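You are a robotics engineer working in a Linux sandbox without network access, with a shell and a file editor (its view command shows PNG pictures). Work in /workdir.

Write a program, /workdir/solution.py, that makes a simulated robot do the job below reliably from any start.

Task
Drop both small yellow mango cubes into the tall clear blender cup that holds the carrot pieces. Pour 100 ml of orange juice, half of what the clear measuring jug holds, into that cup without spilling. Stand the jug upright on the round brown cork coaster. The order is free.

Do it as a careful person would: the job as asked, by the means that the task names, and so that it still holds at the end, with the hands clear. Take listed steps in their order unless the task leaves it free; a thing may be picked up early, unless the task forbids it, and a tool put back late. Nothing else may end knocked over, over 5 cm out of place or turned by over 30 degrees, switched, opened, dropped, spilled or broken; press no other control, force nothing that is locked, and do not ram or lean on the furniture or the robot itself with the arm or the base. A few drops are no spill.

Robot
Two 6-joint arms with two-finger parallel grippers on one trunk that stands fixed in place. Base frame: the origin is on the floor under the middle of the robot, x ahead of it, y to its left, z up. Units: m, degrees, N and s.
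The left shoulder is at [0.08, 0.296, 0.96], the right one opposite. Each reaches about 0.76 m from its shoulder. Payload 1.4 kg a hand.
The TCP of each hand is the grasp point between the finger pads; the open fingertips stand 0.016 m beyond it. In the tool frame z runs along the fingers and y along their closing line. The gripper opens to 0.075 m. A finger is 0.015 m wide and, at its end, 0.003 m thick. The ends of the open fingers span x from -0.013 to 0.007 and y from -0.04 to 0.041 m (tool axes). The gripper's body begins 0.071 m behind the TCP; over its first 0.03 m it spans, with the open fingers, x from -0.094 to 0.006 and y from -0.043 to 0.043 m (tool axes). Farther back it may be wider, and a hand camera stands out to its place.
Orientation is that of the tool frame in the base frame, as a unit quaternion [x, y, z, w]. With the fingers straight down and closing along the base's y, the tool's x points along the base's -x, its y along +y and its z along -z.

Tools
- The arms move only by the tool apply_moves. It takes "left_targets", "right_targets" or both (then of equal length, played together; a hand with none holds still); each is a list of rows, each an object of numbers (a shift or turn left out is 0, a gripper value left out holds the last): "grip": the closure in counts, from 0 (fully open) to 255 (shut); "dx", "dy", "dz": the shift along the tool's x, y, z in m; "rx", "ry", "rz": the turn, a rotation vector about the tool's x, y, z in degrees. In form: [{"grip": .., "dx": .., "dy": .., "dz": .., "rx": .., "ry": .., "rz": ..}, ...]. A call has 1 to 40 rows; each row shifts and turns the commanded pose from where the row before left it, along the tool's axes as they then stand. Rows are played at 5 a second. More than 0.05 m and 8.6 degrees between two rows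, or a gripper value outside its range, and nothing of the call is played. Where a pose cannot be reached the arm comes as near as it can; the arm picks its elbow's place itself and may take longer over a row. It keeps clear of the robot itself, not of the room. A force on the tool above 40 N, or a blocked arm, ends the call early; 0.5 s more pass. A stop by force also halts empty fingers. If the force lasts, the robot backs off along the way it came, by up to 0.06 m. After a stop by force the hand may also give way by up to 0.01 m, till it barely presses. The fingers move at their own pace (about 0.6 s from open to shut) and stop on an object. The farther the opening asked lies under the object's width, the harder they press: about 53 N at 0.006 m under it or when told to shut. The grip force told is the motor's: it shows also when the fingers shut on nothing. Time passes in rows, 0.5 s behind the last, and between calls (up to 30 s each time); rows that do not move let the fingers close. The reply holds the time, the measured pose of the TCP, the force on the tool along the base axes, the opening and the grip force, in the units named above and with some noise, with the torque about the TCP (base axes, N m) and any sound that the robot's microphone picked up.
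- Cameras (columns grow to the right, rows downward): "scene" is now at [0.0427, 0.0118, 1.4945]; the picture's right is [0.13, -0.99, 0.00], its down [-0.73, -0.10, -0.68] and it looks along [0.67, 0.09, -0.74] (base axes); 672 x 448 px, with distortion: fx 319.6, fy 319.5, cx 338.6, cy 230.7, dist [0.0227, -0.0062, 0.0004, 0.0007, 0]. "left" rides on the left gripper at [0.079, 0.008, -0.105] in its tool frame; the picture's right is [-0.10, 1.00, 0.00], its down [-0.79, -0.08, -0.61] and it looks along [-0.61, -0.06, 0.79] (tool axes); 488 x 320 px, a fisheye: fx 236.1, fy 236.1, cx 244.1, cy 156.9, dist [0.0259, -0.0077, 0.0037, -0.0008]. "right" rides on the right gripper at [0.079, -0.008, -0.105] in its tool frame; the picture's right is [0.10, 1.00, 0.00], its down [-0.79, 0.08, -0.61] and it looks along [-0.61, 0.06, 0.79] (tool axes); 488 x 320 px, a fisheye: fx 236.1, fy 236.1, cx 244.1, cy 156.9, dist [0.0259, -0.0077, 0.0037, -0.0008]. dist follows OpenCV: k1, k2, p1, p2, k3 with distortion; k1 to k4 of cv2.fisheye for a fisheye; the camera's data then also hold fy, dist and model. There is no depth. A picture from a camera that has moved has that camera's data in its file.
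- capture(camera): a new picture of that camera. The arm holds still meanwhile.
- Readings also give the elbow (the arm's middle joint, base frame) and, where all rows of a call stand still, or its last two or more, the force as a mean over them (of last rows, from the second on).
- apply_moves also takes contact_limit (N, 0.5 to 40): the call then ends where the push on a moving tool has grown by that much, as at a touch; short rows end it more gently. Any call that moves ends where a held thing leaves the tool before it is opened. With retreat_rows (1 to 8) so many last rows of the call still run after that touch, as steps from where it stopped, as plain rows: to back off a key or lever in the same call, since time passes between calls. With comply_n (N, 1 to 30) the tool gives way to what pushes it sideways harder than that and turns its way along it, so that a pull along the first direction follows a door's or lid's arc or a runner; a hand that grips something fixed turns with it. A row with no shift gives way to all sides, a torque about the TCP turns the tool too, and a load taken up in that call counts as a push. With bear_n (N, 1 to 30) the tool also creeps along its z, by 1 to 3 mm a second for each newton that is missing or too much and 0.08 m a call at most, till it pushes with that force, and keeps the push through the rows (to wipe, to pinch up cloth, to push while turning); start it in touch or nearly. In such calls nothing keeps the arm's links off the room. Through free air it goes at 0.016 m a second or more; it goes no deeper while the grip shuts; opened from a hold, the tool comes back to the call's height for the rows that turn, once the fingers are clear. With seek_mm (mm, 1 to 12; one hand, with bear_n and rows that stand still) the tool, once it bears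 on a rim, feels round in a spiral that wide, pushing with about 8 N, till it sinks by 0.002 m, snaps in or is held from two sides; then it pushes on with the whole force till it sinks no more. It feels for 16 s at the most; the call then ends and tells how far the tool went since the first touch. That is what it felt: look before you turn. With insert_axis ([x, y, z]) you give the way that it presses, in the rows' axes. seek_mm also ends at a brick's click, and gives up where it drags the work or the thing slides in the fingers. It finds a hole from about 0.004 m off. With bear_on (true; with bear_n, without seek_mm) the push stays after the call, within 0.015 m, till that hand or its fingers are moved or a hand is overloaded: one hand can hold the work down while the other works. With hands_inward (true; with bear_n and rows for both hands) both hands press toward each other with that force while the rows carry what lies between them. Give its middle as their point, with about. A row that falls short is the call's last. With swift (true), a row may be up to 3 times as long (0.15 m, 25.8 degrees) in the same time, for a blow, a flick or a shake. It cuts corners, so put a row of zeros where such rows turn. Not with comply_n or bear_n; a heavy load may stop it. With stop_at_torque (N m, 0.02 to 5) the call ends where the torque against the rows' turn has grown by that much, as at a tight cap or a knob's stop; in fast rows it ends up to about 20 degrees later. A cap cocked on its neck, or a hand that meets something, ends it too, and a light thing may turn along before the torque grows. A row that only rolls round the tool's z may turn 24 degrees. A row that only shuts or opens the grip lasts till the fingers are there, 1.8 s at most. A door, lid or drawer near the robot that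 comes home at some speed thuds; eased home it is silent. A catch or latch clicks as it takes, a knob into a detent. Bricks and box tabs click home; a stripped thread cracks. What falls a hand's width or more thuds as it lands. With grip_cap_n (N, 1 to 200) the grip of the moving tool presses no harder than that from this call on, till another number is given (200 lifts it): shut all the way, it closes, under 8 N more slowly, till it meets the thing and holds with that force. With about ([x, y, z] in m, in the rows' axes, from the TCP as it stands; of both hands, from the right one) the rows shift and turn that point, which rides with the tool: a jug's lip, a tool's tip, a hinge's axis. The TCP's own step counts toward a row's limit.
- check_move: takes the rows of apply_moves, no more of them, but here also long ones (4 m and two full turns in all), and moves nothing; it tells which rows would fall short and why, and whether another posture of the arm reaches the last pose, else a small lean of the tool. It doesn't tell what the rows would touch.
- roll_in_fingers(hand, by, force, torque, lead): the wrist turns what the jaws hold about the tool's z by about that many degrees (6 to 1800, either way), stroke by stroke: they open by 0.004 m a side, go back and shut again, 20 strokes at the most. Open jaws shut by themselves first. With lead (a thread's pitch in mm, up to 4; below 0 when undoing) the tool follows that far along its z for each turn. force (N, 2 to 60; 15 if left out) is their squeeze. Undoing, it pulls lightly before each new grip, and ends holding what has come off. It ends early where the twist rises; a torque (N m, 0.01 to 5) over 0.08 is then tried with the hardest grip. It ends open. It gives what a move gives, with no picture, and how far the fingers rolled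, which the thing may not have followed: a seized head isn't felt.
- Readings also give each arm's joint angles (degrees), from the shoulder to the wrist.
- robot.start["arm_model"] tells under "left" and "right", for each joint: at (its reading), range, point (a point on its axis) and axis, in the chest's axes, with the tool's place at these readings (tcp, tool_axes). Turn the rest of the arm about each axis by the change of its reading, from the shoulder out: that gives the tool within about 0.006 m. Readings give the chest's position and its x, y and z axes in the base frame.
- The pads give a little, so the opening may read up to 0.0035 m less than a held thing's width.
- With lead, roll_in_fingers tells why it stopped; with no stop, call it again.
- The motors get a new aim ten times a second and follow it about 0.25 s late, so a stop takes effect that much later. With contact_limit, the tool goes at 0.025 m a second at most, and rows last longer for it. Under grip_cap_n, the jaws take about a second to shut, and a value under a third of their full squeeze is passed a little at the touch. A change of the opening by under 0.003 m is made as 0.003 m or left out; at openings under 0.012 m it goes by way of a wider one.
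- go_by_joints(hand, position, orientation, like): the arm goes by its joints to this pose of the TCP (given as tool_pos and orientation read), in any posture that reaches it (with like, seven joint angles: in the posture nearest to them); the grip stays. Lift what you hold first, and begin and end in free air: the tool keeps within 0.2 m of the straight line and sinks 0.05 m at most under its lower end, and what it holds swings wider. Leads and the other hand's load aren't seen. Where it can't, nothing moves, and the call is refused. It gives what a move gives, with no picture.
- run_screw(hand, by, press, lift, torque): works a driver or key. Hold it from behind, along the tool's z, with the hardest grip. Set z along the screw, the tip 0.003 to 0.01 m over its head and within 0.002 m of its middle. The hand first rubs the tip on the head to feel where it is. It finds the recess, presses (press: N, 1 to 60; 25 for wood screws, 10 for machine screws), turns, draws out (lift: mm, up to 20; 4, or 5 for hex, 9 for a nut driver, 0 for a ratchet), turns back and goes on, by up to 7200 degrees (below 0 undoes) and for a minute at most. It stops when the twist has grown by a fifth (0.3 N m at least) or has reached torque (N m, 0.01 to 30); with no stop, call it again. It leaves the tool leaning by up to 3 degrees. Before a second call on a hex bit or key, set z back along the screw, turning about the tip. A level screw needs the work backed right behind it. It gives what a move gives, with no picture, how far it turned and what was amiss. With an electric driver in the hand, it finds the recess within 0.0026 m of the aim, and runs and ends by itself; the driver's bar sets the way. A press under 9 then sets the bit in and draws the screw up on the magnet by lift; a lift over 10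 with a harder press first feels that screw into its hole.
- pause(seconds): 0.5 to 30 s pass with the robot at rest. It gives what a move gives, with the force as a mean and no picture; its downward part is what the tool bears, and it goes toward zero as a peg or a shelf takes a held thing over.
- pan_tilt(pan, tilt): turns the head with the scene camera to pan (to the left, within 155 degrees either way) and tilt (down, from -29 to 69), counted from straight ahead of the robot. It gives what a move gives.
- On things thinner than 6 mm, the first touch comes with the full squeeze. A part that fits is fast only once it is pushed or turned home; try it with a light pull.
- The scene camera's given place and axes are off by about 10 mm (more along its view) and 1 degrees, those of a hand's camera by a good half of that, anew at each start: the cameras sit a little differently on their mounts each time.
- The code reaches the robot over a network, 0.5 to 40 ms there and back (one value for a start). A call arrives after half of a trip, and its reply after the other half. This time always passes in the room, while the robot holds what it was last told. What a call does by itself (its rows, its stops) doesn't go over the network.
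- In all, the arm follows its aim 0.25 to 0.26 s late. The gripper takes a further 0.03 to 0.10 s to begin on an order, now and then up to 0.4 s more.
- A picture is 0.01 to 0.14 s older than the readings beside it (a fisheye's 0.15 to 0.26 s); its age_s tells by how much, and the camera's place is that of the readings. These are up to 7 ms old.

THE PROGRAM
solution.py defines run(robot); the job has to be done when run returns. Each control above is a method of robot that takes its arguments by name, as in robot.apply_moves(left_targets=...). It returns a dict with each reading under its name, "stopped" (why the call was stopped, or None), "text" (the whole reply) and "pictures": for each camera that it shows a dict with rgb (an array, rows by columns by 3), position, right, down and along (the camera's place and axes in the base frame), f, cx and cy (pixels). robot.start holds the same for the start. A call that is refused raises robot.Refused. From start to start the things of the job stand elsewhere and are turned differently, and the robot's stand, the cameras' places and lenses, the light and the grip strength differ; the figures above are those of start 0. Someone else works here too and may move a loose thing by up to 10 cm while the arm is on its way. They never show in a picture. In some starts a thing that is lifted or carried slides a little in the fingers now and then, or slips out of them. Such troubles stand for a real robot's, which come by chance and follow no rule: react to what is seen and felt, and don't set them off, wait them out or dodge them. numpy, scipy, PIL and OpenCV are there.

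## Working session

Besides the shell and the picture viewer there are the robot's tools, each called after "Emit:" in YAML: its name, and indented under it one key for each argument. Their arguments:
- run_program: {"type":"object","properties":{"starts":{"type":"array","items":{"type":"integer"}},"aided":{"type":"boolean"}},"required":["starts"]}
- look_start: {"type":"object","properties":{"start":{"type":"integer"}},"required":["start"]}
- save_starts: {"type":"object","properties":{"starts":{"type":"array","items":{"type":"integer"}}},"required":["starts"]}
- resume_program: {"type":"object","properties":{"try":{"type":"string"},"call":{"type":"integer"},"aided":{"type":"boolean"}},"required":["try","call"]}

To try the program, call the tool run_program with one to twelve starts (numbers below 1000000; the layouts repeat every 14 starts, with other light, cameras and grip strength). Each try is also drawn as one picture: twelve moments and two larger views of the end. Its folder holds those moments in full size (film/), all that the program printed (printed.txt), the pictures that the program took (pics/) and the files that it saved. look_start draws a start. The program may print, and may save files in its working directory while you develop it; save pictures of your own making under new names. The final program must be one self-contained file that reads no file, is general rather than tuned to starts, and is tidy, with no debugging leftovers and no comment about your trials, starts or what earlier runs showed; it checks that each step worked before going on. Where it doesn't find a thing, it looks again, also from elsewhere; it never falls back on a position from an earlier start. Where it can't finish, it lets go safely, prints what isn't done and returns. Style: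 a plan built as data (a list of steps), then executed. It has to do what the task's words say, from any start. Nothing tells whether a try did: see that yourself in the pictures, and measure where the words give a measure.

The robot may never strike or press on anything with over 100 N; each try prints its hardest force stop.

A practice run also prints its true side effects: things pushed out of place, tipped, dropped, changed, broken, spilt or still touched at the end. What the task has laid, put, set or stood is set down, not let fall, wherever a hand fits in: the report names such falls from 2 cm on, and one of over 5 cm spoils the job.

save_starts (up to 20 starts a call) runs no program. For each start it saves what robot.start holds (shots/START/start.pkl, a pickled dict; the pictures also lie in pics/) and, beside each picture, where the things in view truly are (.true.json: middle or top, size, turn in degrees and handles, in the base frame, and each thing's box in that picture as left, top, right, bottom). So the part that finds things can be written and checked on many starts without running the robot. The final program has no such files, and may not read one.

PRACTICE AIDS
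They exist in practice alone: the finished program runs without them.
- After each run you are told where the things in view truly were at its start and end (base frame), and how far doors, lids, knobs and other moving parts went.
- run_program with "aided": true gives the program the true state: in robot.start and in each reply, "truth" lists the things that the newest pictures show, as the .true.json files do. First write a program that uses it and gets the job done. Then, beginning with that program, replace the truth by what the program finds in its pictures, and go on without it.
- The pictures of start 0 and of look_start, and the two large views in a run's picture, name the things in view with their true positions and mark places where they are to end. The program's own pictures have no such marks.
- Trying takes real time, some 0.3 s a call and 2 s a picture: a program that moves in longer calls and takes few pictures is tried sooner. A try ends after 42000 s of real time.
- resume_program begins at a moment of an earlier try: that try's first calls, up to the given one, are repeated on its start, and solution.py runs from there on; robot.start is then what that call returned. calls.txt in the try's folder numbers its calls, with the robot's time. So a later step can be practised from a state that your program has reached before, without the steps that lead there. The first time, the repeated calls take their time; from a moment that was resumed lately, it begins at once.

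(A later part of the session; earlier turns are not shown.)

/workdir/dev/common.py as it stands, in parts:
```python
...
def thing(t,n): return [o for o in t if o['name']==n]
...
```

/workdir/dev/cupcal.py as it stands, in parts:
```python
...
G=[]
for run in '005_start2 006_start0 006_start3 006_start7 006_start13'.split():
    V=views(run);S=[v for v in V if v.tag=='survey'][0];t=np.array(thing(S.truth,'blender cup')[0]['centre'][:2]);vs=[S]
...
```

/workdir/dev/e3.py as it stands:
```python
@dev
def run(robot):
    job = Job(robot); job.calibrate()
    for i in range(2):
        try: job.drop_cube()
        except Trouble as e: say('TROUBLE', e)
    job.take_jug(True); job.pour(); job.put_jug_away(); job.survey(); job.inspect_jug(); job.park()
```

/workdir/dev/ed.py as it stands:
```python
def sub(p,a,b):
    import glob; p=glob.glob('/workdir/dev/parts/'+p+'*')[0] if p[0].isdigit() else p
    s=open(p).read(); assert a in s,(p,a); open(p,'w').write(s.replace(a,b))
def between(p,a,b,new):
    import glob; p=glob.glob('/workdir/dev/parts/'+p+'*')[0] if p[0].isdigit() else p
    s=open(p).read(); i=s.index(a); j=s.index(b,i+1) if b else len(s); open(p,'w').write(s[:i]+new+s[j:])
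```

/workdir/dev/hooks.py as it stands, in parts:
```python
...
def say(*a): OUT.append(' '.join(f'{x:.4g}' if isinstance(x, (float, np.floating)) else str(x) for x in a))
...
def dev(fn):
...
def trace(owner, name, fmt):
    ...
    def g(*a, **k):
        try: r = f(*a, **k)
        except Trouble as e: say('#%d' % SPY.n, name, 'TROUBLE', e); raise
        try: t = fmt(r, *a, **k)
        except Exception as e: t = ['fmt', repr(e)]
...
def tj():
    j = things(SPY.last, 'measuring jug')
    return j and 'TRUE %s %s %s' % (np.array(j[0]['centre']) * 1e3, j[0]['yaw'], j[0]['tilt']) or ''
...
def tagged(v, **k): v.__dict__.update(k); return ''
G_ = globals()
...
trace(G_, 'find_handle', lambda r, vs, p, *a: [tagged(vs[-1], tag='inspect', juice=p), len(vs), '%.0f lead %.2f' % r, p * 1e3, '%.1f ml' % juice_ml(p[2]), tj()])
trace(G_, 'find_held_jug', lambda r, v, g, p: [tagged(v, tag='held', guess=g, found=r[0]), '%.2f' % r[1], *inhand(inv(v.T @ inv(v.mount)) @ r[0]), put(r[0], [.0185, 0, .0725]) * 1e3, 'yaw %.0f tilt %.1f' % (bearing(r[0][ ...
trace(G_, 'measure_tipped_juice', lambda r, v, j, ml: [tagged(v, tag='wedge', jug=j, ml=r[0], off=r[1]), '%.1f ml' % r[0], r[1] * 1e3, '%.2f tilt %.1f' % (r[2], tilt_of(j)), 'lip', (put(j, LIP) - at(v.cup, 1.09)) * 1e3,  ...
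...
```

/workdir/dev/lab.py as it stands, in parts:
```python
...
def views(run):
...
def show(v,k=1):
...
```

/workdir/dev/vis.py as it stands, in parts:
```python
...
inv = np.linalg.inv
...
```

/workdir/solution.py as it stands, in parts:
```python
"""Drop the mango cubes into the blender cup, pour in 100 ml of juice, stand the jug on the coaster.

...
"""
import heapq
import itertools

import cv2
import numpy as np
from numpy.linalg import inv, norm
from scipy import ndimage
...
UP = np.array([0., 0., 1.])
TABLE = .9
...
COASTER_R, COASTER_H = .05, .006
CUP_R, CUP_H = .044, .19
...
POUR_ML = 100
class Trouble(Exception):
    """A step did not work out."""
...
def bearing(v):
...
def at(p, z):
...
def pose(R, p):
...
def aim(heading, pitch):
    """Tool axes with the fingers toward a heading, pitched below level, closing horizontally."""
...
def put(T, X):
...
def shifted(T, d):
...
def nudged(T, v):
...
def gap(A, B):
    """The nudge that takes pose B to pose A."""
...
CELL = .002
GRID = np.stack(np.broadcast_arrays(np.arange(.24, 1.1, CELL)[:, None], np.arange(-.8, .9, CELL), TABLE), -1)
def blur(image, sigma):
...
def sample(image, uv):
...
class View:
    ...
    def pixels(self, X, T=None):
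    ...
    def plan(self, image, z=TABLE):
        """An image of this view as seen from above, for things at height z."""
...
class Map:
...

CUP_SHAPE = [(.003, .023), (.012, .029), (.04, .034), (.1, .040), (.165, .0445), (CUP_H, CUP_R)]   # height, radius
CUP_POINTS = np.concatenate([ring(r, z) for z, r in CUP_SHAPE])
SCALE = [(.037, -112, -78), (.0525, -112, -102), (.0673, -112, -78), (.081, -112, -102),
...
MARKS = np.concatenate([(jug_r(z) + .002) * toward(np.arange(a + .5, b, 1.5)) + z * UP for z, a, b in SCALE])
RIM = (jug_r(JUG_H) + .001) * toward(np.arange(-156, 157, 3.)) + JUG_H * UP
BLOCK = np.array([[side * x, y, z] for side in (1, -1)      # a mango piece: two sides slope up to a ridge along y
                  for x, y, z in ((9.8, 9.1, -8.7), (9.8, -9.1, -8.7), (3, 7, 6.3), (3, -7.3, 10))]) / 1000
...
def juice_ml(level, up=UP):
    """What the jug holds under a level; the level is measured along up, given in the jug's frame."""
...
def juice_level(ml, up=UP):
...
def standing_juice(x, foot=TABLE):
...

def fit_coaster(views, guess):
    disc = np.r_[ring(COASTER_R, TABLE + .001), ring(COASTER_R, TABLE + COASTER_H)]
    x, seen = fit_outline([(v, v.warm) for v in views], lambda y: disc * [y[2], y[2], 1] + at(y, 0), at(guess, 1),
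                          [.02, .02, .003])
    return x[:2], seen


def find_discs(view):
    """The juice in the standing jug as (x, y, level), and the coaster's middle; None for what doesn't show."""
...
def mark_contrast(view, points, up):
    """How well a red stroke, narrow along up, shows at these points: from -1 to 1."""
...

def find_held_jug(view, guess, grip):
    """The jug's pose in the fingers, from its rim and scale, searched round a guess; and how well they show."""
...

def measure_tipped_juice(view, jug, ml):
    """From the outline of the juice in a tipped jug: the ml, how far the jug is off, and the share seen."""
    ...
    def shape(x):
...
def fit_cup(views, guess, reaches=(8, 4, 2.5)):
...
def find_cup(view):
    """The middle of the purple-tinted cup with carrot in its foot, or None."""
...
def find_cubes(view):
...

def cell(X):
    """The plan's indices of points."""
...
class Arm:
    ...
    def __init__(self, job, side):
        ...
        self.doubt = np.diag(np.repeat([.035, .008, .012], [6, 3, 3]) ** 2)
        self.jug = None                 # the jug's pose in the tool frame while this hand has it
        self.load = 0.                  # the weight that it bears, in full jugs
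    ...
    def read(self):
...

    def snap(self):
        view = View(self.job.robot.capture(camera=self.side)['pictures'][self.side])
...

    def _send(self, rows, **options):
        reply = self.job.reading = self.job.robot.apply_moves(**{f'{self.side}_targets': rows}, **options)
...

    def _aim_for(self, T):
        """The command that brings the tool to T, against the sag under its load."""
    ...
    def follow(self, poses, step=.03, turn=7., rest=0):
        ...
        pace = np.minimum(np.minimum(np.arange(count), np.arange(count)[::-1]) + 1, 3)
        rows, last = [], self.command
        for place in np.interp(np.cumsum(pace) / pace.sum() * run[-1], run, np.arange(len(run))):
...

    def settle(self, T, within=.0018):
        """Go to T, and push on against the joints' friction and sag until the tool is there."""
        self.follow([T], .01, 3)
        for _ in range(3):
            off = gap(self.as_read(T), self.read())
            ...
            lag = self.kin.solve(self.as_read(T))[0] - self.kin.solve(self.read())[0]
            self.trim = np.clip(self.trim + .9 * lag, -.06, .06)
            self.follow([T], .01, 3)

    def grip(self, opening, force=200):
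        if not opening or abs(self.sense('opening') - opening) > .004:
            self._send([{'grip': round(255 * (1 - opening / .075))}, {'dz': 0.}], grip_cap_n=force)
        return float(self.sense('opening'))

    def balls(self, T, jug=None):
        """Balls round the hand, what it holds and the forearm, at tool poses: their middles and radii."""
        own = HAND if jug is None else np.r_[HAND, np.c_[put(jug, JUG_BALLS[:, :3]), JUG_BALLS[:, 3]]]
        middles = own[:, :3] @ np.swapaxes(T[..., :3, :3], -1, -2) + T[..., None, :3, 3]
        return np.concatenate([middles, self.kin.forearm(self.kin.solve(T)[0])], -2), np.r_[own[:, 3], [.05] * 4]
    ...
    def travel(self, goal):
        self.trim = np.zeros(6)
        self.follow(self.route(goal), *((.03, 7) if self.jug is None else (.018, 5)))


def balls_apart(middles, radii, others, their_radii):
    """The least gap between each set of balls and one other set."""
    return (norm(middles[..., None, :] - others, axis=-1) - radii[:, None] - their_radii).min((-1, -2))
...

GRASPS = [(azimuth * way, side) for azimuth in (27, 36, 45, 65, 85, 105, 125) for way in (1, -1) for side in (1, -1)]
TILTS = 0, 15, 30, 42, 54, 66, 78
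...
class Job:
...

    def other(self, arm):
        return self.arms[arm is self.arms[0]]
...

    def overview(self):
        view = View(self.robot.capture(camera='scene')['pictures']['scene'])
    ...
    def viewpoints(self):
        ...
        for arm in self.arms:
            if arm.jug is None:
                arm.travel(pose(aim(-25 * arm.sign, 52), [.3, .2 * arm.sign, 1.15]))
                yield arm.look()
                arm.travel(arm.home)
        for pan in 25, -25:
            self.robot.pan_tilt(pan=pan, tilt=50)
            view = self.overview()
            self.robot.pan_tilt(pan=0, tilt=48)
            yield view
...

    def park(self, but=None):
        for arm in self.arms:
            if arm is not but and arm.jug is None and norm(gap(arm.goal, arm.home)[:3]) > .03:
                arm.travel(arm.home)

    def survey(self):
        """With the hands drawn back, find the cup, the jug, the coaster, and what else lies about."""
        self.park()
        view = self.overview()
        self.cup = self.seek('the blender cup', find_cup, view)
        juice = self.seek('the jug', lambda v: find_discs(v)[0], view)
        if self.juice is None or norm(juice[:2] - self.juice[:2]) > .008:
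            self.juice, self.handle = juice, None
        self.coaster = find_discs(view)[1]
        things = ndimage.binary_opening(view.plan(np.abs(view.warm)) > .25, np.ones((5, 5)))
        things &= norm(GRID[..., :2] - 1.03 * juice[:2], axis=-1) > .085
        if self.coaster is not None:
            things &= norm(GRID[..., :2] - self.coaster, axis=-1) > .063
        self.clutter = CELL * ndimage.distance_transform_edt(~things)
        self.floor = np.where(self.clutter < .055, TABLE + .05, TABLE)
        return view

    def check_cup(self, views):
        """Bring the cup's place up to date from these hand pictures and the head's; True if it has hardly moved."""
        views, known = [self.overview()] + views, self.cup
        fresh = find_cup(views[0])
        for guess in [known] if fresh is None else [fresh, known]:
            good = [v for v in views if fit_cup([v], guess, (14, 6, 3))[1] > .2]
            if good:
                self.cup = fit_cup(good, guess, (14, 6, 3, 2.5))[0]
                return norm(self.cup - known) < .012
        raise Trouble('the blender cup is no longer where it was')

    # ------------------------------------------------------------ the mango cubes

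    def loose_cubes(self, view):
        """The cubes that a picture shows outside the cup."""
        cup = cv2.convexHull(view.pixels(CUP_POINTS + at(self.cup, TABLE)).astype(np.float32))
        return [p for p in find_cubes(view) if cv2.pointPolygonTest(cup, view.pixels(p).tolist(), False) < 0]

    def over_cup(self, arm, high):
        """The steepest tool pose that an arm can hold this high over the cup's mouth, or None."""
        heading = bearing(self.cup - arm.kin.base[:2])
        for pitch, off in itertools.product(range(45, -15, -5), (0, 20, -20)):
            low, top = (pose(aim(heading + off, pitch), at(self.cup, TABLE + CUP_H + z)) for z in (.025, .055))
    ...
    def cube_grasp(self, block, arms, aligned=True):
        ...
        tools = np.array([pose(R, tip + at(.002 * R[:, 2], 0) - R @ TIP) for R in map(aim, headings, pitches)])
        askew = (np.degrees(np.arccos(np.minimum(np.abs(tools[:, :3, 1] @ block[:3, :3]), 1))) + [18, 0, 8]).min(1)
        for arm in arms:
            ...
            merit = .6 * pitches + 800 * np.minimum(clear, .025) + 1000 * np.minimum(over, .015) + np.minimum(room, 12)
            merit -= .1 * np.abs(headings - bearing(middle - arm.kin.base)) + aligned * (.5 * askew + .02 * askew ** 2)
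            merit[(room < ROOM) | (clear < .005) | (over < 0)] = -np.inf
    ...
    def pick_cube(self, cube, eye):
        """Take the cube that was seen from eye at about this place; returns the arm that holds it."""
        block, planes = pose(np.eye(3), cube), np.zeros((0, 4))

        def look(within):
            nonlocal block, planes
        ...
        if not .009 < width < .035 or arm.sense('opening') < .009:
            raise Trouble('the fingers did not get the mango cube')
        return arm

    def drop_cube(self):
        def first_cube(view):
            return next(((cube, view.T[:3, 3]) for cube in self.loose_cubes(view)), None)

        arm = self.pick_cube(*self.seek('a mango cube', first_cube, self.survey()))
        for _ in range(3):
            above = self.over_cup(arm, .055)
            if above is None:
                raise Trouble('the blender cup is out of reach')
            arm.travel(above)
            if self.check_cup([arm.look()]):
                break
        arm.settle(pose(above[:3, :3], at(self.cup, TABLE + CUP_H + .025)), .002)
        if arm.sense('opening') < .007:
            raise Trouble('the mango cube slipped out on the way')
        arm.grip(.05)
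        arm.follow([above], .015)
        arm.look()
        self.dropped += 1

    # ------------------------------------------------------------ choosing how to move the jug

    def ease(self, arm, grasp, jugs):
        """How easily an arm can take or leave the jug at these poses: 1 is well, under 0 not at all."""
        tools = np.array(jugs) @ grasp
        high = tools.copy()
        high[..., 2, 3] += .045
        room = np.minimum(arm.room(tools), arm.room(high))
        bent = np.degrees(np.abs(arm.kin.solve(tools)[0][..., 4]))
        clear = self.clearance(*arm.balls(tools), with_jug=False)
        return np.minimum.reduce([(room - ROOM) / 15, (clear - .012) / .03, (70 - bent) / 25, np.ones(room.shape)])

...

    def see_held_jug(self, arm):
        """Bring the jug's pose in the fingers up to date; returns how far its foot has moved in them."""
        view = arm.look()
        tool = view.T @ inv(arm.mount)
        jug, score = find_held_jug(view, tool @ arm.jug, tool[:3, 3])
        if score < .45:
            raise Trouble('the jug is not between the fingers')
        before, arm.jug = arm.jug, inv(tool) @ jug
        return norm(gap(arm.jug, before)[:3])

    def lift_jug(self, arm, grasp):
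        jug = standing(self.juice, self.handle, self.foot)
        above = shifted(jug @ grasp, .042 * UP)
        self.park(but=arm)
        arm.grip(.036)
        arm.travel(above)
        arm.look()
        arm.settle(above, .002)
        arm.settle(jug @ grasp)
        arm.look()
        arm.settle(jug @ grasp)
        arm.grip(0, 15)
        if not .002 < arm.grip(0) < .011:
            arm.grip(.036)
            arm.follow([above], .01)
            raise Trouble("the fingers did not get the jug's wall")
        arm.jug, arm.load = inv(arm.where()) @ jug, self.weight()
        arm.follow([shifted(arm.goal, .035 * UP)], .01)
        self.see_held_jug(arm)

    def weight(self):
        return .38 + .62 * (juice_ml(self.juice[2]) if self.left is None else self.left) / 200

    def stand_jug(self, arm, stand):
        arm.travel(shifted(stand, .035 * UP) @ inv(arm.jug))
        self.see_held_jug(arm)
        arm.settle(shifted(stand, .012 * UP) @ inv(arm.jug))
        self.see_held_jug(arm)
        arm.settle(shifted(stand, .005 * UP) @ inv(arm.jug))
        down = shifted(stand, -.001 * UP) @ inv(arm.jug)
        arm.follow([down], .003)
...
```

View /workdir/pics/z.png

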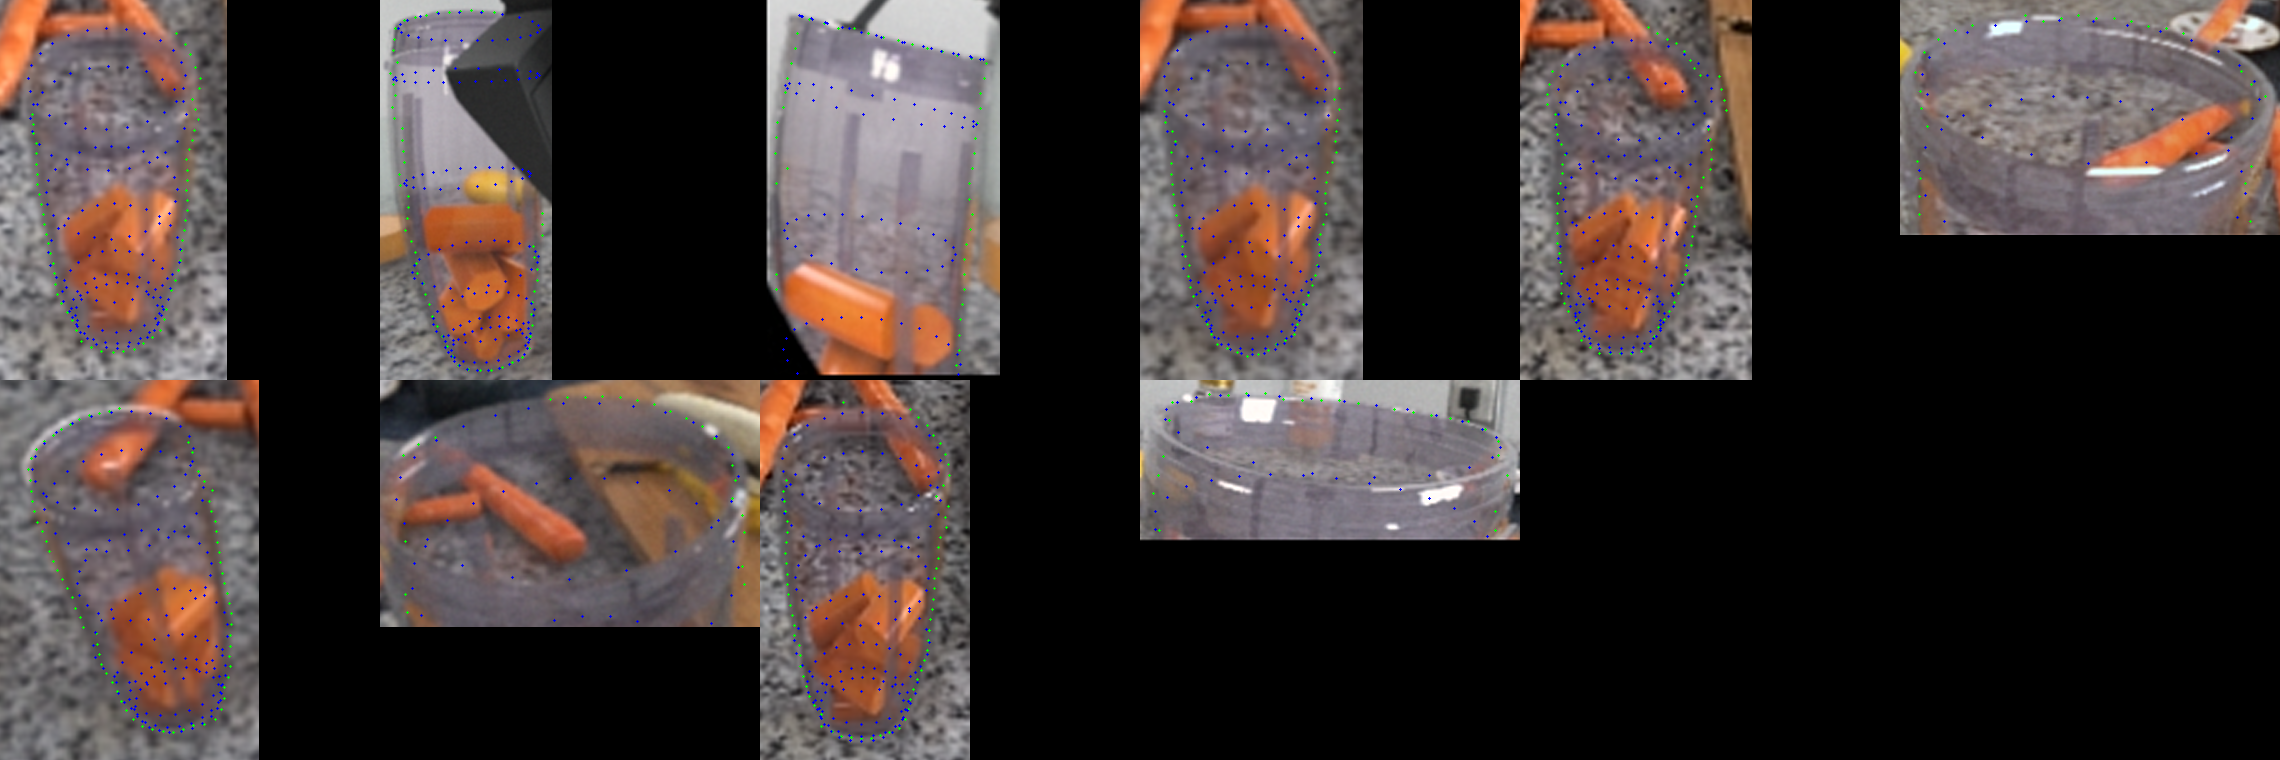

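```bash
cd /workdir/dev; cat > t0.py <<'E'
from ed import *
sub('10','import heapq\nimport itertools\n','import heapq\nimport itertools\nimport re\nfrom collections import namedtuple\nfrom contextlib import suppress\n')
between('30','CUP_SHAPE =','CUP_POINTS','CUP_SHAPE = [(.001, .026), (.025, .0327), (.06, .0388), (.165, .0408), (.1914, .04)]    # tinted part: height, radius\n')
between('30','def find_held_jug','def measure_tipped','''def find_rim(view, guess, grip, spread):
    """The jug's pose near a guess, from its rim and scale seen close up; and how well they show.

    The spread tells how far it may have shifted (out, along, up) and turned at the grip, and turned on its own axis.
    """
    light, up = np.log(view.rgb[..., 0] + 10), guess[:3, 2]
    out = grip - guess[:3, 3] - up * (up @ (grip - guess[:3, 3]))
    axes = np.array([out / norm(out), np.cross(up, out) / norm(out), up])
    dice = np.random.default_rng(0)

    def poses(x):
        x = x * spread
        lean = Rotation.from_rotvec(x[:, 3:6] @ axes).as_matrix()
        R = lean @ guess[:3, :3] @ Rotation.from_rotvec(x[:, 6:] * UP).as_matrix()
        return R, grip + x[:, :3] @ axes + lean @ (guess[:3, 3] - grip)

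    def rate(x, soft):
        R, origin = poses(x)
        rim, marks = (points @ R.transpose(0, 2, 1) + origin[:, None] for points in (RIM, MARKS))
        over, under = (view.pixels(rim + k * R[:, None, :, 2]) for k in (.0007 * soft, -.0007 * soft))
        step = sum(np.tanh((sample(image, over) - sample(image, under)) / size)
                   for image, size in ((blur(light, .7 * soft), .06), (blur(view.tint, .7 * soft), .008)))
        step = step * (1 - sample(view.hidden, over)) * (1 - sample(view.hidden, under))
        return step.mean(1) + mark_contrast(view, marks, R[:, None, :, 2]).mean(1)

    crowd = np.r_[dice.normal(size=(1500, 7)), .25 * dice.normal(size=(300, 7))]
    for soft in np.maximum(np.geomspace(5, .7, 32), 1.2):
        best = crowd[np.argsort(.006 * (crowd ** 2).sum(1) - rate(crowd, soft))[:30]]
        a, b, c = best[dice.integers(30, size=(3, 220))]
        crowd = np.r_[best, a + .5 * (b - c) + .01 * dice.normal(size=a.shape)]
    (R,), (origin,) = poses(best[:1])
    return pose(R, origin), rate(best[:1], 1.2)[0]


''')
sub('30','BLOCK = np','''HELD = np.array([.001, .0015, .006, .09, .03, .03, .06])        # spreads for find_rim
STANDING = np.array([.007, .007, .001, .003, .003, .003, .08])
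BLOCK = np''')
between('40','    def _send','    def _aim_for','''    def _send(self, rows, aims, **options):
        """Play rows that lead through these aims, and keep track of the command if they end early."""
        reply = self.job.reading = self.job.robot.apply_moves(**{f'{self.side}_targets': rows}, **options)
        short = re.search(r'row (\\d+):.*?short by ([\\d.]+) m and ([\\d.]+)', reply['text'])
        self.command, now = aims[-1], self.read()
        if reply['stopped']:
            self.command = now
        elif short:
            T = aims[int(short[1]) - 1]
            self.command = pose((now if float(short[3]) else T)[:3, :3], (now if float(short[2]) else T)[:3, 3])
        else:
            return
        self.goal, self.trim = self.where(), np.zeros(6)
        raise Trouble(reply['stopped'] or f'the {self.side} arm fell short')

''')
between('40','        rows, last = [], self.command','    def settle','''        places = np.interp(np.cumsum(pace) / pace.sum() * run[-1], run, np.arange(len(run))) * (1 - 1e-9)
        aims = [nudged(aims[int(k)], hops[int(k)] * (k % 1)) for k in np.r_[places, [places[-1]] * rest]]
        steps = [gap(inv(A) @ B, np.eye(4)) for A, B in zip([self.command] + aims, aims)]
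        rows = [dict(zip(('dx', 'dy', 'dz', 'rx', 'ry', 'rz'), np.r_[d[:3], np.degrees(d[3:])].tolist())) for d in steps]
        for i in range(0, len(rows), 40):
            self._send(rows[i:i + 40], aims[i:i + 40])
        self.goal = path[-1]

''')
sub('40',"            self.trim = np.clip(self.trim + .9 * lag, -.06, .06)","            self.trim = np.clip(self.trim + .9 * lag, -most, most)")
sub('40','''        self.follow([T], .01, 3)
        for _ in range(3):''','''        most = .024 + .04 * self.load
        self.follow([T], .01, 3)
        for _ in range(3):''')
between('40','    def grip','    def balls','''    def grip(self, opening, force=200):
        if not opening or abs(self.sense('opening') - opening) > .004:
            with suppress(Trouble):
                self._send([{'grip': round(255 * (1 - opening / .075))}, {'dz': 0.}], [self.command] * 2, grip_cap_n=force)
        if opening and self.sense('opening') < opening - .006:
            raise Trouble(f'the {self.side} fingers did not open')
        return float(self.sense('opening'))

''')
sub('40',"        self.jug = None   ","        self.cube = None                # the tool pose at which it took the cube that it holds\n        self.jug = None   ")

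# ---- job
between('50','GRASPS =','    def other','''def brim_tilt(ml):
    """The tilt at which this much juice just reaches the lip."""
    return 71.4 - (ml - 100) / ML_PER_DEGREE


GRASPS = [(azimuth * way, side) for azimuth in (27, 36, 45, 65, 85, 105, 125) for way in (1, -1) for side in (1, -1)]
TILTS = 0, 15, 30, 42, 54, 66, 78
ML_PER_DEGREE = 11.8


# ---------------------------------------------------------------- the job

class Job:
    def __init__(self, robot):
        self.robot, self.reading = robot, robot.start
        self.arms = [Arm(self, 'left'), Arm(self, 'right')]
        self.map = self.counter = self.clutter = None
        self.cup = self.coaster = self.juice = self.handle = None
        self.floor = np.full(GRID.shape[:2], TABLE)
        self.foot = TABLE       # the height that the jug stands at
        self.dropped = 0        # cubes let go over the cup
        self.tried = []         # places at which a cube was sought
        self.poured = 0.        # ml
        self.way = None         # the heading that the jug is tipped toward, while it is

''')
sub('50','''            if arm.jug is None:
                arm.travel(pose(aim(-25 * arm.sign, 52), [.3, .2 * arm.sign, 1.15]))
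                yield arm.look()
                arm.travel(arm.home)
''','''            if arm.jug is None:
                yield arm.look()
                with suppress(Trouble):
                    arm.travel(pose(aim(-25 * arm.sign, 52), [.34, .26 * arm.sign, 1.14]))
                    view = arm.look()
                    arm.travel(arm.home)
                    yield view
''')
between('50','    def park','    def check_cup','''    def park(self, but=None):
        for arm in self.arms:
            if arm is not but and arm.jug is None and not arm.is_home():
                arm.travel(arm.home)

    def parked(self):
        return all(arm.is_home() for arm in self.arms)

    def survey(self):
        """With the hands drawn back, find the cup, the jug, the coaster, and what else lies about."""
        self.park()
        view = self.overview()
        self.cup = self.seek('the blender cup', find_cup, view)
        juice, eye = self.seek('the jug', lambda v: with_eye(find_discs(v)[0], v), view)
        coaster = find_discs(view)[1]
        if coaster is not None and norm(coaster - juice[:2]) > .03:
            self.coaster = coaster
        elif self.coaster is not None and norm(self.coaster - juice[:2]) > .1:
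            self.coaster = None
        on_coaster = self.coaster is not None and norm(self.coaster - juice[:2]) < .045
        self.foot = TABLE + COASTER_H * on_coaster
        juice[:2] += (eye - juice)[:2] * (self.foot - TABLE) / (eye[2] - TABLE)
        if self.juice is None or norm(juice[:2] - self.juice[:2]) > .01:
            self.handle = None
        self.juice = juice
        things = ndimage.binary_opening(view.plan(np.abs(view.warm)) > .25, np.ones((5, 5)))
        things &= norm(GRID[..., :2] - 1.03 * juice[:2], axis=-1) > .085
        if self.coaster is not None:
            things &= norm(GRID[..., :2] - self.coaster, axis=-1) > .063
        self.clutter = CELL * ndimage.distance_transform_edt(~things)
        self.floor = np.where(self.clutter < .055, TABLE + .05, TABLE)
        return view

    def check_coaster(self):
        """Bring the coaster's place up to date, though the jug may hide part of it; True if it has hardly moved."""
        known = self.coaster

        def coaster_in(view):
            if known is not None:
                place, seen = fit_coaster([view], known, (3, 2.5))
                if seen > .3 and norm(place - known) < .005:
                    return known
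            return find_discs(view)[1]

        self.coaster = self.seek('the coaster', coaster_in)
        return known is not None and norm(self.coaster - known) < .005

''')
sub('30','def fit_coaster(views, guess):','def fit_coaster(views, guess, reaches=(8, 4, 2.5)):')
sub('30','[.02, .02, .003])','[.02, .02, .003], reaches)')
sub('30','def cell(X):','''def with_eye(found, view):
    return None if found is None else (found, view.T[:3, 3])


def cell(X):''')
sub('40','    def snap(self):','''    def is_home(self):
        return norm(gap(self.where(), self.home)[:3]) < .04

    def snap(self):''')
sub('50','    def overview(self):','''    def calibrated(self):
        return self.counter is not None

    def overview(self):''')
between('50','    def loose_cubes','    def over_cup','''    def loose_cubes(self, view):
        """The cubes that a picture shows outside the cup and the juice, the least tried first."""
        hulls = [cv2.convexHull(view.pixels(X).astype(np.float32))
                 for X in (CUP_POINTS + at(self.cup, TABLE), standing_juice(self.juice, self.foot))]
        cubes = [(sum(norm(p - q) < .004 for q in self.tried), p) for p in find_cubes(view)
                 if all(cv2.pointPolygonTest(hull, view.pixels(p).tolist(), False) < 0 for hull in hulls)]
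        return [p for tries, p in sorted(cubes, key=lambda item: item[0]) if tries < (3 if self.dropped < 2 else 1)]

''')
sub('50','''        block, planes = pose(np.eye(3), cube), np.zeros((0, 4))
''','''        block, planes = pose(np.eye(3), cube), np.zeros((0, 4))
        self.tried.append(cube)
''')
sub('50',"at about this place; returns the arm that holds it.","at about this place.")
sub('50',"askew = (np.degrees(np.arccos(np.minimum(np.abs(tools[:, :3, 1] @ block[:3, :3]), 1))) + [18, 0, 8]).min(1)",
"""askew = np.degrees(np.arccos(np.minimum(np.abs(tools[:, :3, 1] @ block[:3, :3]), 1)))
        askew = (askew * [1.5, 1, 1] + [14, 0, 8]).min(1)       # the ends of the ridge hold better than its slopes""")
sub('50',"(.5 * askew + .02 * askew ** 2)","(.5 * askew + .04 * askew ** 2)")
between('50','''            raise Trouble('the fingers did not get the mango cube')''','    # ------------------------------------------------------------ choosing','''            raise Trouble('the fingers did not get the mango cube')
        arm.cube = grasp

    def drop_cube(self):
        view = self.survey()
        if all(arm.cube is None for arm in self.arms):
            self.pick_cube(*self.seek('a mango cube', lambda v: with_eye(next(iter(self.loose_cubes(v)), None), v), view))
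        arm = next(arm for arm in self.arms if arm.cube is not None)
        above = self.over_cup(arm, .055)
        if above is None:
            self.put_cube_back(arm)
            raise Trouble(f'the blender cup is out of the {self.side} arm\\'s reach')
        arm.travel(above)
        if not self.check_cup([arm.look()]):
            raise Trouble('the blender cup has moved')
        arm.settle(pose(above[:3, :3], at(self.cup, TABLE + CUP_H + .027)), .004)
        if arm.sense('opening') < .007:
            raise Trouble('the mango cube slipped out on the way')
        arm.grip(.05)
        arm.cube = None
        self.dropped += 1
        arm.follow([above], .015)

    def put_cube_back(self, arm):
        arm.travel(arm.stand_off(arm.cube, .01, .045))
        arm.follow([shifted(arm.cube, .004 * UP)], .01)
        arm.grip(.056)
        arm.follow([arm.stand_off(arm.cube, .01, .05)], .015)
        arm.cube = None

    def cubes_are_in(self):
        return self.dropped >= 2 and not self.loose_cubes(self.survey())

''')
between('50','    def see_held_jug',None,'''    def see_held_jug(self, arm):
        """Bring the jug's pose in the fingers up to date; returns how far its foot has moved in them."""
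        view = arm.look()
        tool = view.T @ inv(arm.mount)
        for wider in 1, 2.5:
            jug, score = find_rim(view, tool @ arm.jug, tool[:3, 3], HELD * wider)
            if score > .7:
                break
        if score < .45:
            raise Trouble('the jug is not to be made out in the fingers')
        before, arm.jug = arm.jug, inv(tool) @ jug
        return norm(gap(arm.jug, before)[:3])

    def lift_jug(self, arm, grasp):
        jug = standing(self.juice, self.handle, self.foot)
        self.park(but=arm)
        arm.grip(.036)
        arm.travel(shifted(jug @ grasp, .05 * UP))
        arm.settle(shifted(jug @ grasp, .036 * UP), .004)
        found, score = find_rim(arm.look(), jug, put(jug, grasp[:3, 3]), STANDING)
        if score < .6 or norm(gap(found, jug)[:3]) > .01:
            raise Trouble('the jug is no longer where it was')
        jug = standing((found[:3, 3] + jug[:3, 3]) / 2, bearing(found[:3, 0] + jug[:3, 0]), self.foot)
        arm.settle(shifted(jug @ grasp, .03 * UP), .003)
        arm.settle(shifted(jug @ grasp, .008 * UP), .003)
        arm.look()
        arm.settle(jug @ grasp)
        arm.grip(0, 15)
        if not .002 < arm.grip(0) < .012:
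            raise Trouble("the fingers did not get the jug's wall")
        arm.jug, arm.load = inv(arm.where()) @ jug, weight(juice_ml(self.juice[2]))
        arm.follow([shifted(arm.goal, .035 * UP)], .01)
        self.see_held_jug(arm)

    def stand_jug(self, arm, stand):
        """Set down the jug that hangs over a stand, and let go."""
        self.see_held_jug(arm)
        for _ in range(3):
            arm.settle(shifted(stand, .014 * UP) @ inv(arm.jug))
            if self.see_held_jug(arm) < .005:
                break
        arm.settle(shifted(stand, .005 * UP) @ inv(arm.jug))
        down = shifted(stand, -.001 * UP) @ inv(arm.jug)
        with suppress(Trouble):
            arm.follow([down], .003)
        arm.load, arm.trim = 0., np.zeros(6)
        with suppress(Trouble):
            arm.follow([down], .006, 1.5)
        arm.grip(.036)
        arm.jug = None
        self.foot, self.handle, self.juice = stand[2, 3], bearing(stand[:3, 0]), at(stand[:3, 3], self.juice[2])
        arm.follow([shifted(down, .05 * UP)], .012)

    def take_jug(self, pour):
        """Pick the jug up by a hold that serves for pouring, or for reaching the coaster; restand it as need be."""
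        for _ in range(4):
            self.survey()
            if self.coaster is None:
                self.check_coaster()
            self.inspect_jug()
            arm, grasp, pours, stand = self.plan_lifts(pour)
            self.lift_jug(arm, grasp)
            if pours or not pour:
                return arm
            arm.carry(shifted(stand, HOVER))
            self.stand_jug(arm, stand)
        raise Trouble('no hold on the jug serves')

    def put_jug_away(self):
        """Take the jug to the coaster, or to a place on the counter from which the next lift gets it there."""
        arm = self.holder() or self.take_jug(False)
        for _ in range(3):
            stand = self.plan_lifts(False, arm)[3]
            arm.carry(shifted(stand, HOVER))
            if stand[2, 3] == TABLE or self.check_coaster():
                return self.stand_jug(arm, stand)
        raise Trouble('the coaster keeps moving')

    def jug_is_on_coaster(self):
        self.survey()
        return self.coaster is not None and norm(self.juice[:2] - self.coaster) < .016

    # ------------------------------------------------------------ pouring

    def tip(self, arm, tilt, turn, rest=0):
        """Tip the jug on to this tilt, by at most turn degrees a row."""
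        start = tilt_of(arm.goal @ arm.jug)
        tilts = np.linspace(start, tilt, int(abs(tilt - start) / 6) + 2)[1:]
        arm.follow([tipped_jug(self.cup, self.way, t) @ inv(arm.jug) for t in tilts], .012, turn, rest)

    def read_juice(self, arm, ml):
        """What the tipped jug holds, as the other hand's camera shows it; None if the jug isn't as expected."""
        ml, off, seen = measure_tipped_juice(self.other(arm).look(), arm.where() @ arm.jug, ml)
        if seen < .55 or norm(off) > .012:
            return None
        self.juice[2] = juice_level(ml)
        return ml

    def poise(self, arm):
        """Hold the jug tipped over the cup, just short of pouring; returns what it holds."""
        ml = juice_ml(self.juice[2])
        for _ in range(3):
            self.tip(arm, brim_tilt(ml) - 8, 2)
            self.see_held_jug(arm)
            arm.settle(tipped_jug(self.cup, self.way, brim_tilt(ml) - 6) @ inv(arm.jug), .0025)
            arm.follow([arm.goal], rest=4)
            seen = self.read_juice(arm, ml)
            if seen is not None:
                return seen
        raise Trouble('the juice in the tipped jug is not to be made out')

    def pour(self):
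        """Tip the jug on by ever smaller steps, till the juice in it has gone down by what is still owed."""
        arm = self.take_jug(True)
        helper = self.other(arm)
        _, way, watch = self.pour_way(arm, inv(arm.jug))
        if way is None:
            raise Trouble('the jug cannot be tipped over the cup from this hold')
        arm.carry(tipped_jug(self.cup, way, 0))
        helper.grip(0, 10)
        helper.travel(watch)
        self.see_held_jug(arm)
        if not self.check_cup([helper.look()]):
            raise Trouble('the blender cup has moved')
        self.way = way
        arm.settle(tipped_jug(self.cup, way, 0) @ inv(arm.jug), .004)
        self.tip(arm, 35, 2.5)
        self.see_held_jug(arm)
        arm.settle(tipped_jug(self.cup, way, 35) @ inv(arm.jug), .003)
        ml = self.poise(arm)
        full, tilt = ml + self.poured, brim_tilt(ml) - 2
        for _ in range(25):
            owed = POUR_ML - self.poured
            if owed < 3 or tilt > TILTS[-1]:
                break
            tilt += np.clip(.55 * owed / ML_PER_DEGREE, .25, 3)
            arm.load = weight(ml)
            self.tip(arm, tilt, .3, 8)
            ml = self.read_juice(arm, ml - min(.3 * owed, 20))
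            if ml is None:
                ml = self.poise(arm)
                tilt = brim_tilt(ml) - 2
            self.poured = full - ml
        self.poured = full - self.poise(arm)
        self.right_jug(arm)
        self.park()

    def right_jug(self, arm):
        if self.way is not None:
            self.tip(arm, 0, 3)
            self.way = None

    def juice_is_poured(self):
        return self.poured > POUR_ML - 12

    # ------------------------------------------------------------ after trouble

    def regroup(self):
        """Stand a held jug on the nearest free part of the counter, and get both hands clear."""
        for arm in self.arms:
            if arm.sense('opening') < (.002 if arm.cube is None else .007):
                arm.jug, arm.cube, arm.load = None, None, 0.
            if arm.jug is None and arm.cube is None and arm.clearance(arm.where()) < CLEAR:
                with suppress(Trouble):
                    arm.grip(max(arm.sense('opening'), .036))
                    arm.follow([arm.stand_off(arm.goal, 0, .05)], .012)
        arm = self.holder()
        if arm:
            self.right_jug(arm)
            with suppress(Trouble):
                self.park()
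            stands = self.spare_stands()
            ease = self.ease(arm, inv(arm.jug), stands)
            stand = stands[(np.minimum(ease, .6) - norm(stands[:, :2, 3] - self.juice[:2], axis=1)).argmax()]
            arm.carry(shifted(stand, HOVER))
            self.stand_jug(arm, stand)
        self.way = None
        self.park()

    def let_go(self):
        self.regroup()
        for arm in self.arms:
            if arm.cube is not None:
                self.put_cube_back(arm)
        self.park()


''')
sub('50','def brim_tilt','''def weight(ml):
    """The weight of the jug with this much juice, in full jugs."""
    return .38 + .62 * ml / 200


def brim_tilt''')
sub('50','ML_PER_DEGREE = 11.8\n','ML_PER_DEGREE = 11.8\nHOVER = .035 * UP\n')
sub('40','''else (.018, 5)))
''','''else (.018, 5)))

    def carry(self, jug):
        self.travel(jug @ inv(self.jug))
''')
open('parts/60_plan.py','w').write('''# ---------------------------------------------------------------- the plan

Step = namedtuple('Step', 'words act done tries')
PLAN = [
    Step('find where the cameras and hands truly are', Job.calibrate, Job.calibrated, 2),
    Step('drop both mango cubes into the blender cup', Job.drop_cube, Job.cubes_are_in, 10),
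    Step(f'pour {POUR_ML} ml of juice into the blender cup', Job.pour, Job.juice_is_poured, 6),
    Step('stand the jug on the coaster', Job.put_jug_away, Job.jug_is_on_coaster, 7),
    Step('draw the hands clear', Job.park, Job.parked, 2),
]


def run(robot):
    job = Job(robot)
    mishaps = Trouble, robot.Refused, ValueError, IndexError, cv2.error

    def works(step):
        try:
            step.act(job)
            return step.done(job)
        except mishaps as mishap:
            print(f'Trying to {step.words}: {mishap}.')
        with suppress(*mishaps):
            job.regroup()
        return False

    for step in PLAN:
        can_begin = job.calibrated() or step is PLAN[0]
        if not (can_begin and any(works(step) for _ in range(step.tries))):
            print(f'Not done: {step.words}.')
            with suppress(*mishaps):
                job.let_go()
    print(f'Cubes dropped: {job.dropped}. Juice poured, as seen in the jug: {job.poured:.0f} ml.')
''')
sub('hooks.py',"trace(G_, 'find_held_jug', lambda r, v, g, p: [tagged(v, tag='held', guess=g, found=r[0])","trace(G_, 'find_rim', lambda r, v, g, p, s: [tagged(v, tag='held', guess=g, found=r[0], grip=p, spread=s)")
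open('e3.py','w').write('''_tr = Trouble.__init__
def _t(self, *a): say('#%d' % SPY.n, 'TROUBLE', *a); _tr(self, *a)
Trouble.__init__ = _t
_rg = Job.regroup
def _loud(f):
    def g(*a):
        try: return f(*a)
        except Trouble: raise
        except Exception: say(traceback.format_exc()); raise
    return g
PLAN[:] = [s._replace(act=_loud(s.act), done=_loud(s.done)) for s in PLAN]
Job.regroup = _loud(Job.regroup)
run = dev(run)
''')
sub('hooks.py','''        try: r = f(*a, **k)
        except Trouble as e: say('#%d' % SPY.n, name, 'TROUBLE', e); raise
''','''        r = f(*a, **k)
''')
E
python t0.py; echo "del PLAN[1]" > nocubes.py; cat parts/*.py hooks.py e3.py nocubes.py > ../solution.py; python -m pyflakes ../solution.py 2>&1 | head; cat > t.py <<'E'
from lab import *
for run in '005_start2 006_start0 006_start3 006_start7 006_start13'.split():
    V=views(run);S=[v for v in V if v.tag=='survey'][0];t=np.array(thing(S.truth,'blender cup')[0]['centre'][:2]);c=find_cup(S)
    print((c-t)*1e3,fit_cup([S],c)[1],[((fit_cup([S,v],c,(14,6,3,2.5))[0]-c)*1e3) for v in V if v.tag=='cup'])
for v in views('005_start2'):
    if v.tag=='held':
        t=time.time();J,s=find_rim(v,v.guess,(v.T@inv(v.mount))[:3,3],HELD);o=thing(v.truth,'measuring jug')[0]
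        print(v.call,round(s,2),(put(J,[.0185,0,.0725])-o['centre'])*1e3,round(bearing(J[:3,0])-o['yaw']),round(tilt_of(J)-o['tilt'],1),round(time.time()-t,1))
E
python t.py
```

```text
python3.13: No module named pyflakes
[-3.3  2.8] 0.675 [array([3.6, 0.2]), array([2., 0.])]
[-1.2  5.4] 0.55 [array([-3.8,  0. ])]
[-4.6 -0. ] 0.625 [array([2.7, 0.2])]
[0.4 0.1] 0.7875 [array([2.2, 1.3])]
[-1.1  4.2] 0.65 [array([-1.9,  0.2]), array([-2.9,  0.1])]
80 1.27 [3.2 9.7 2.1] -3 0.5 0.3
86 1.29 [6.7 7.1 1.6] -2 -0.9 0.3
91 1.05 [5.4 8.1 2.1] -1 0.6 0.3
96 1.07 [5.5 7.8 1.4] -1 -0.1 0.4
173 1.18 [5.1 0.1 3.4] -2 0.9 0.4
176 1.11 [5.5 0.6 3.5] -2 -0.3 0.3
```

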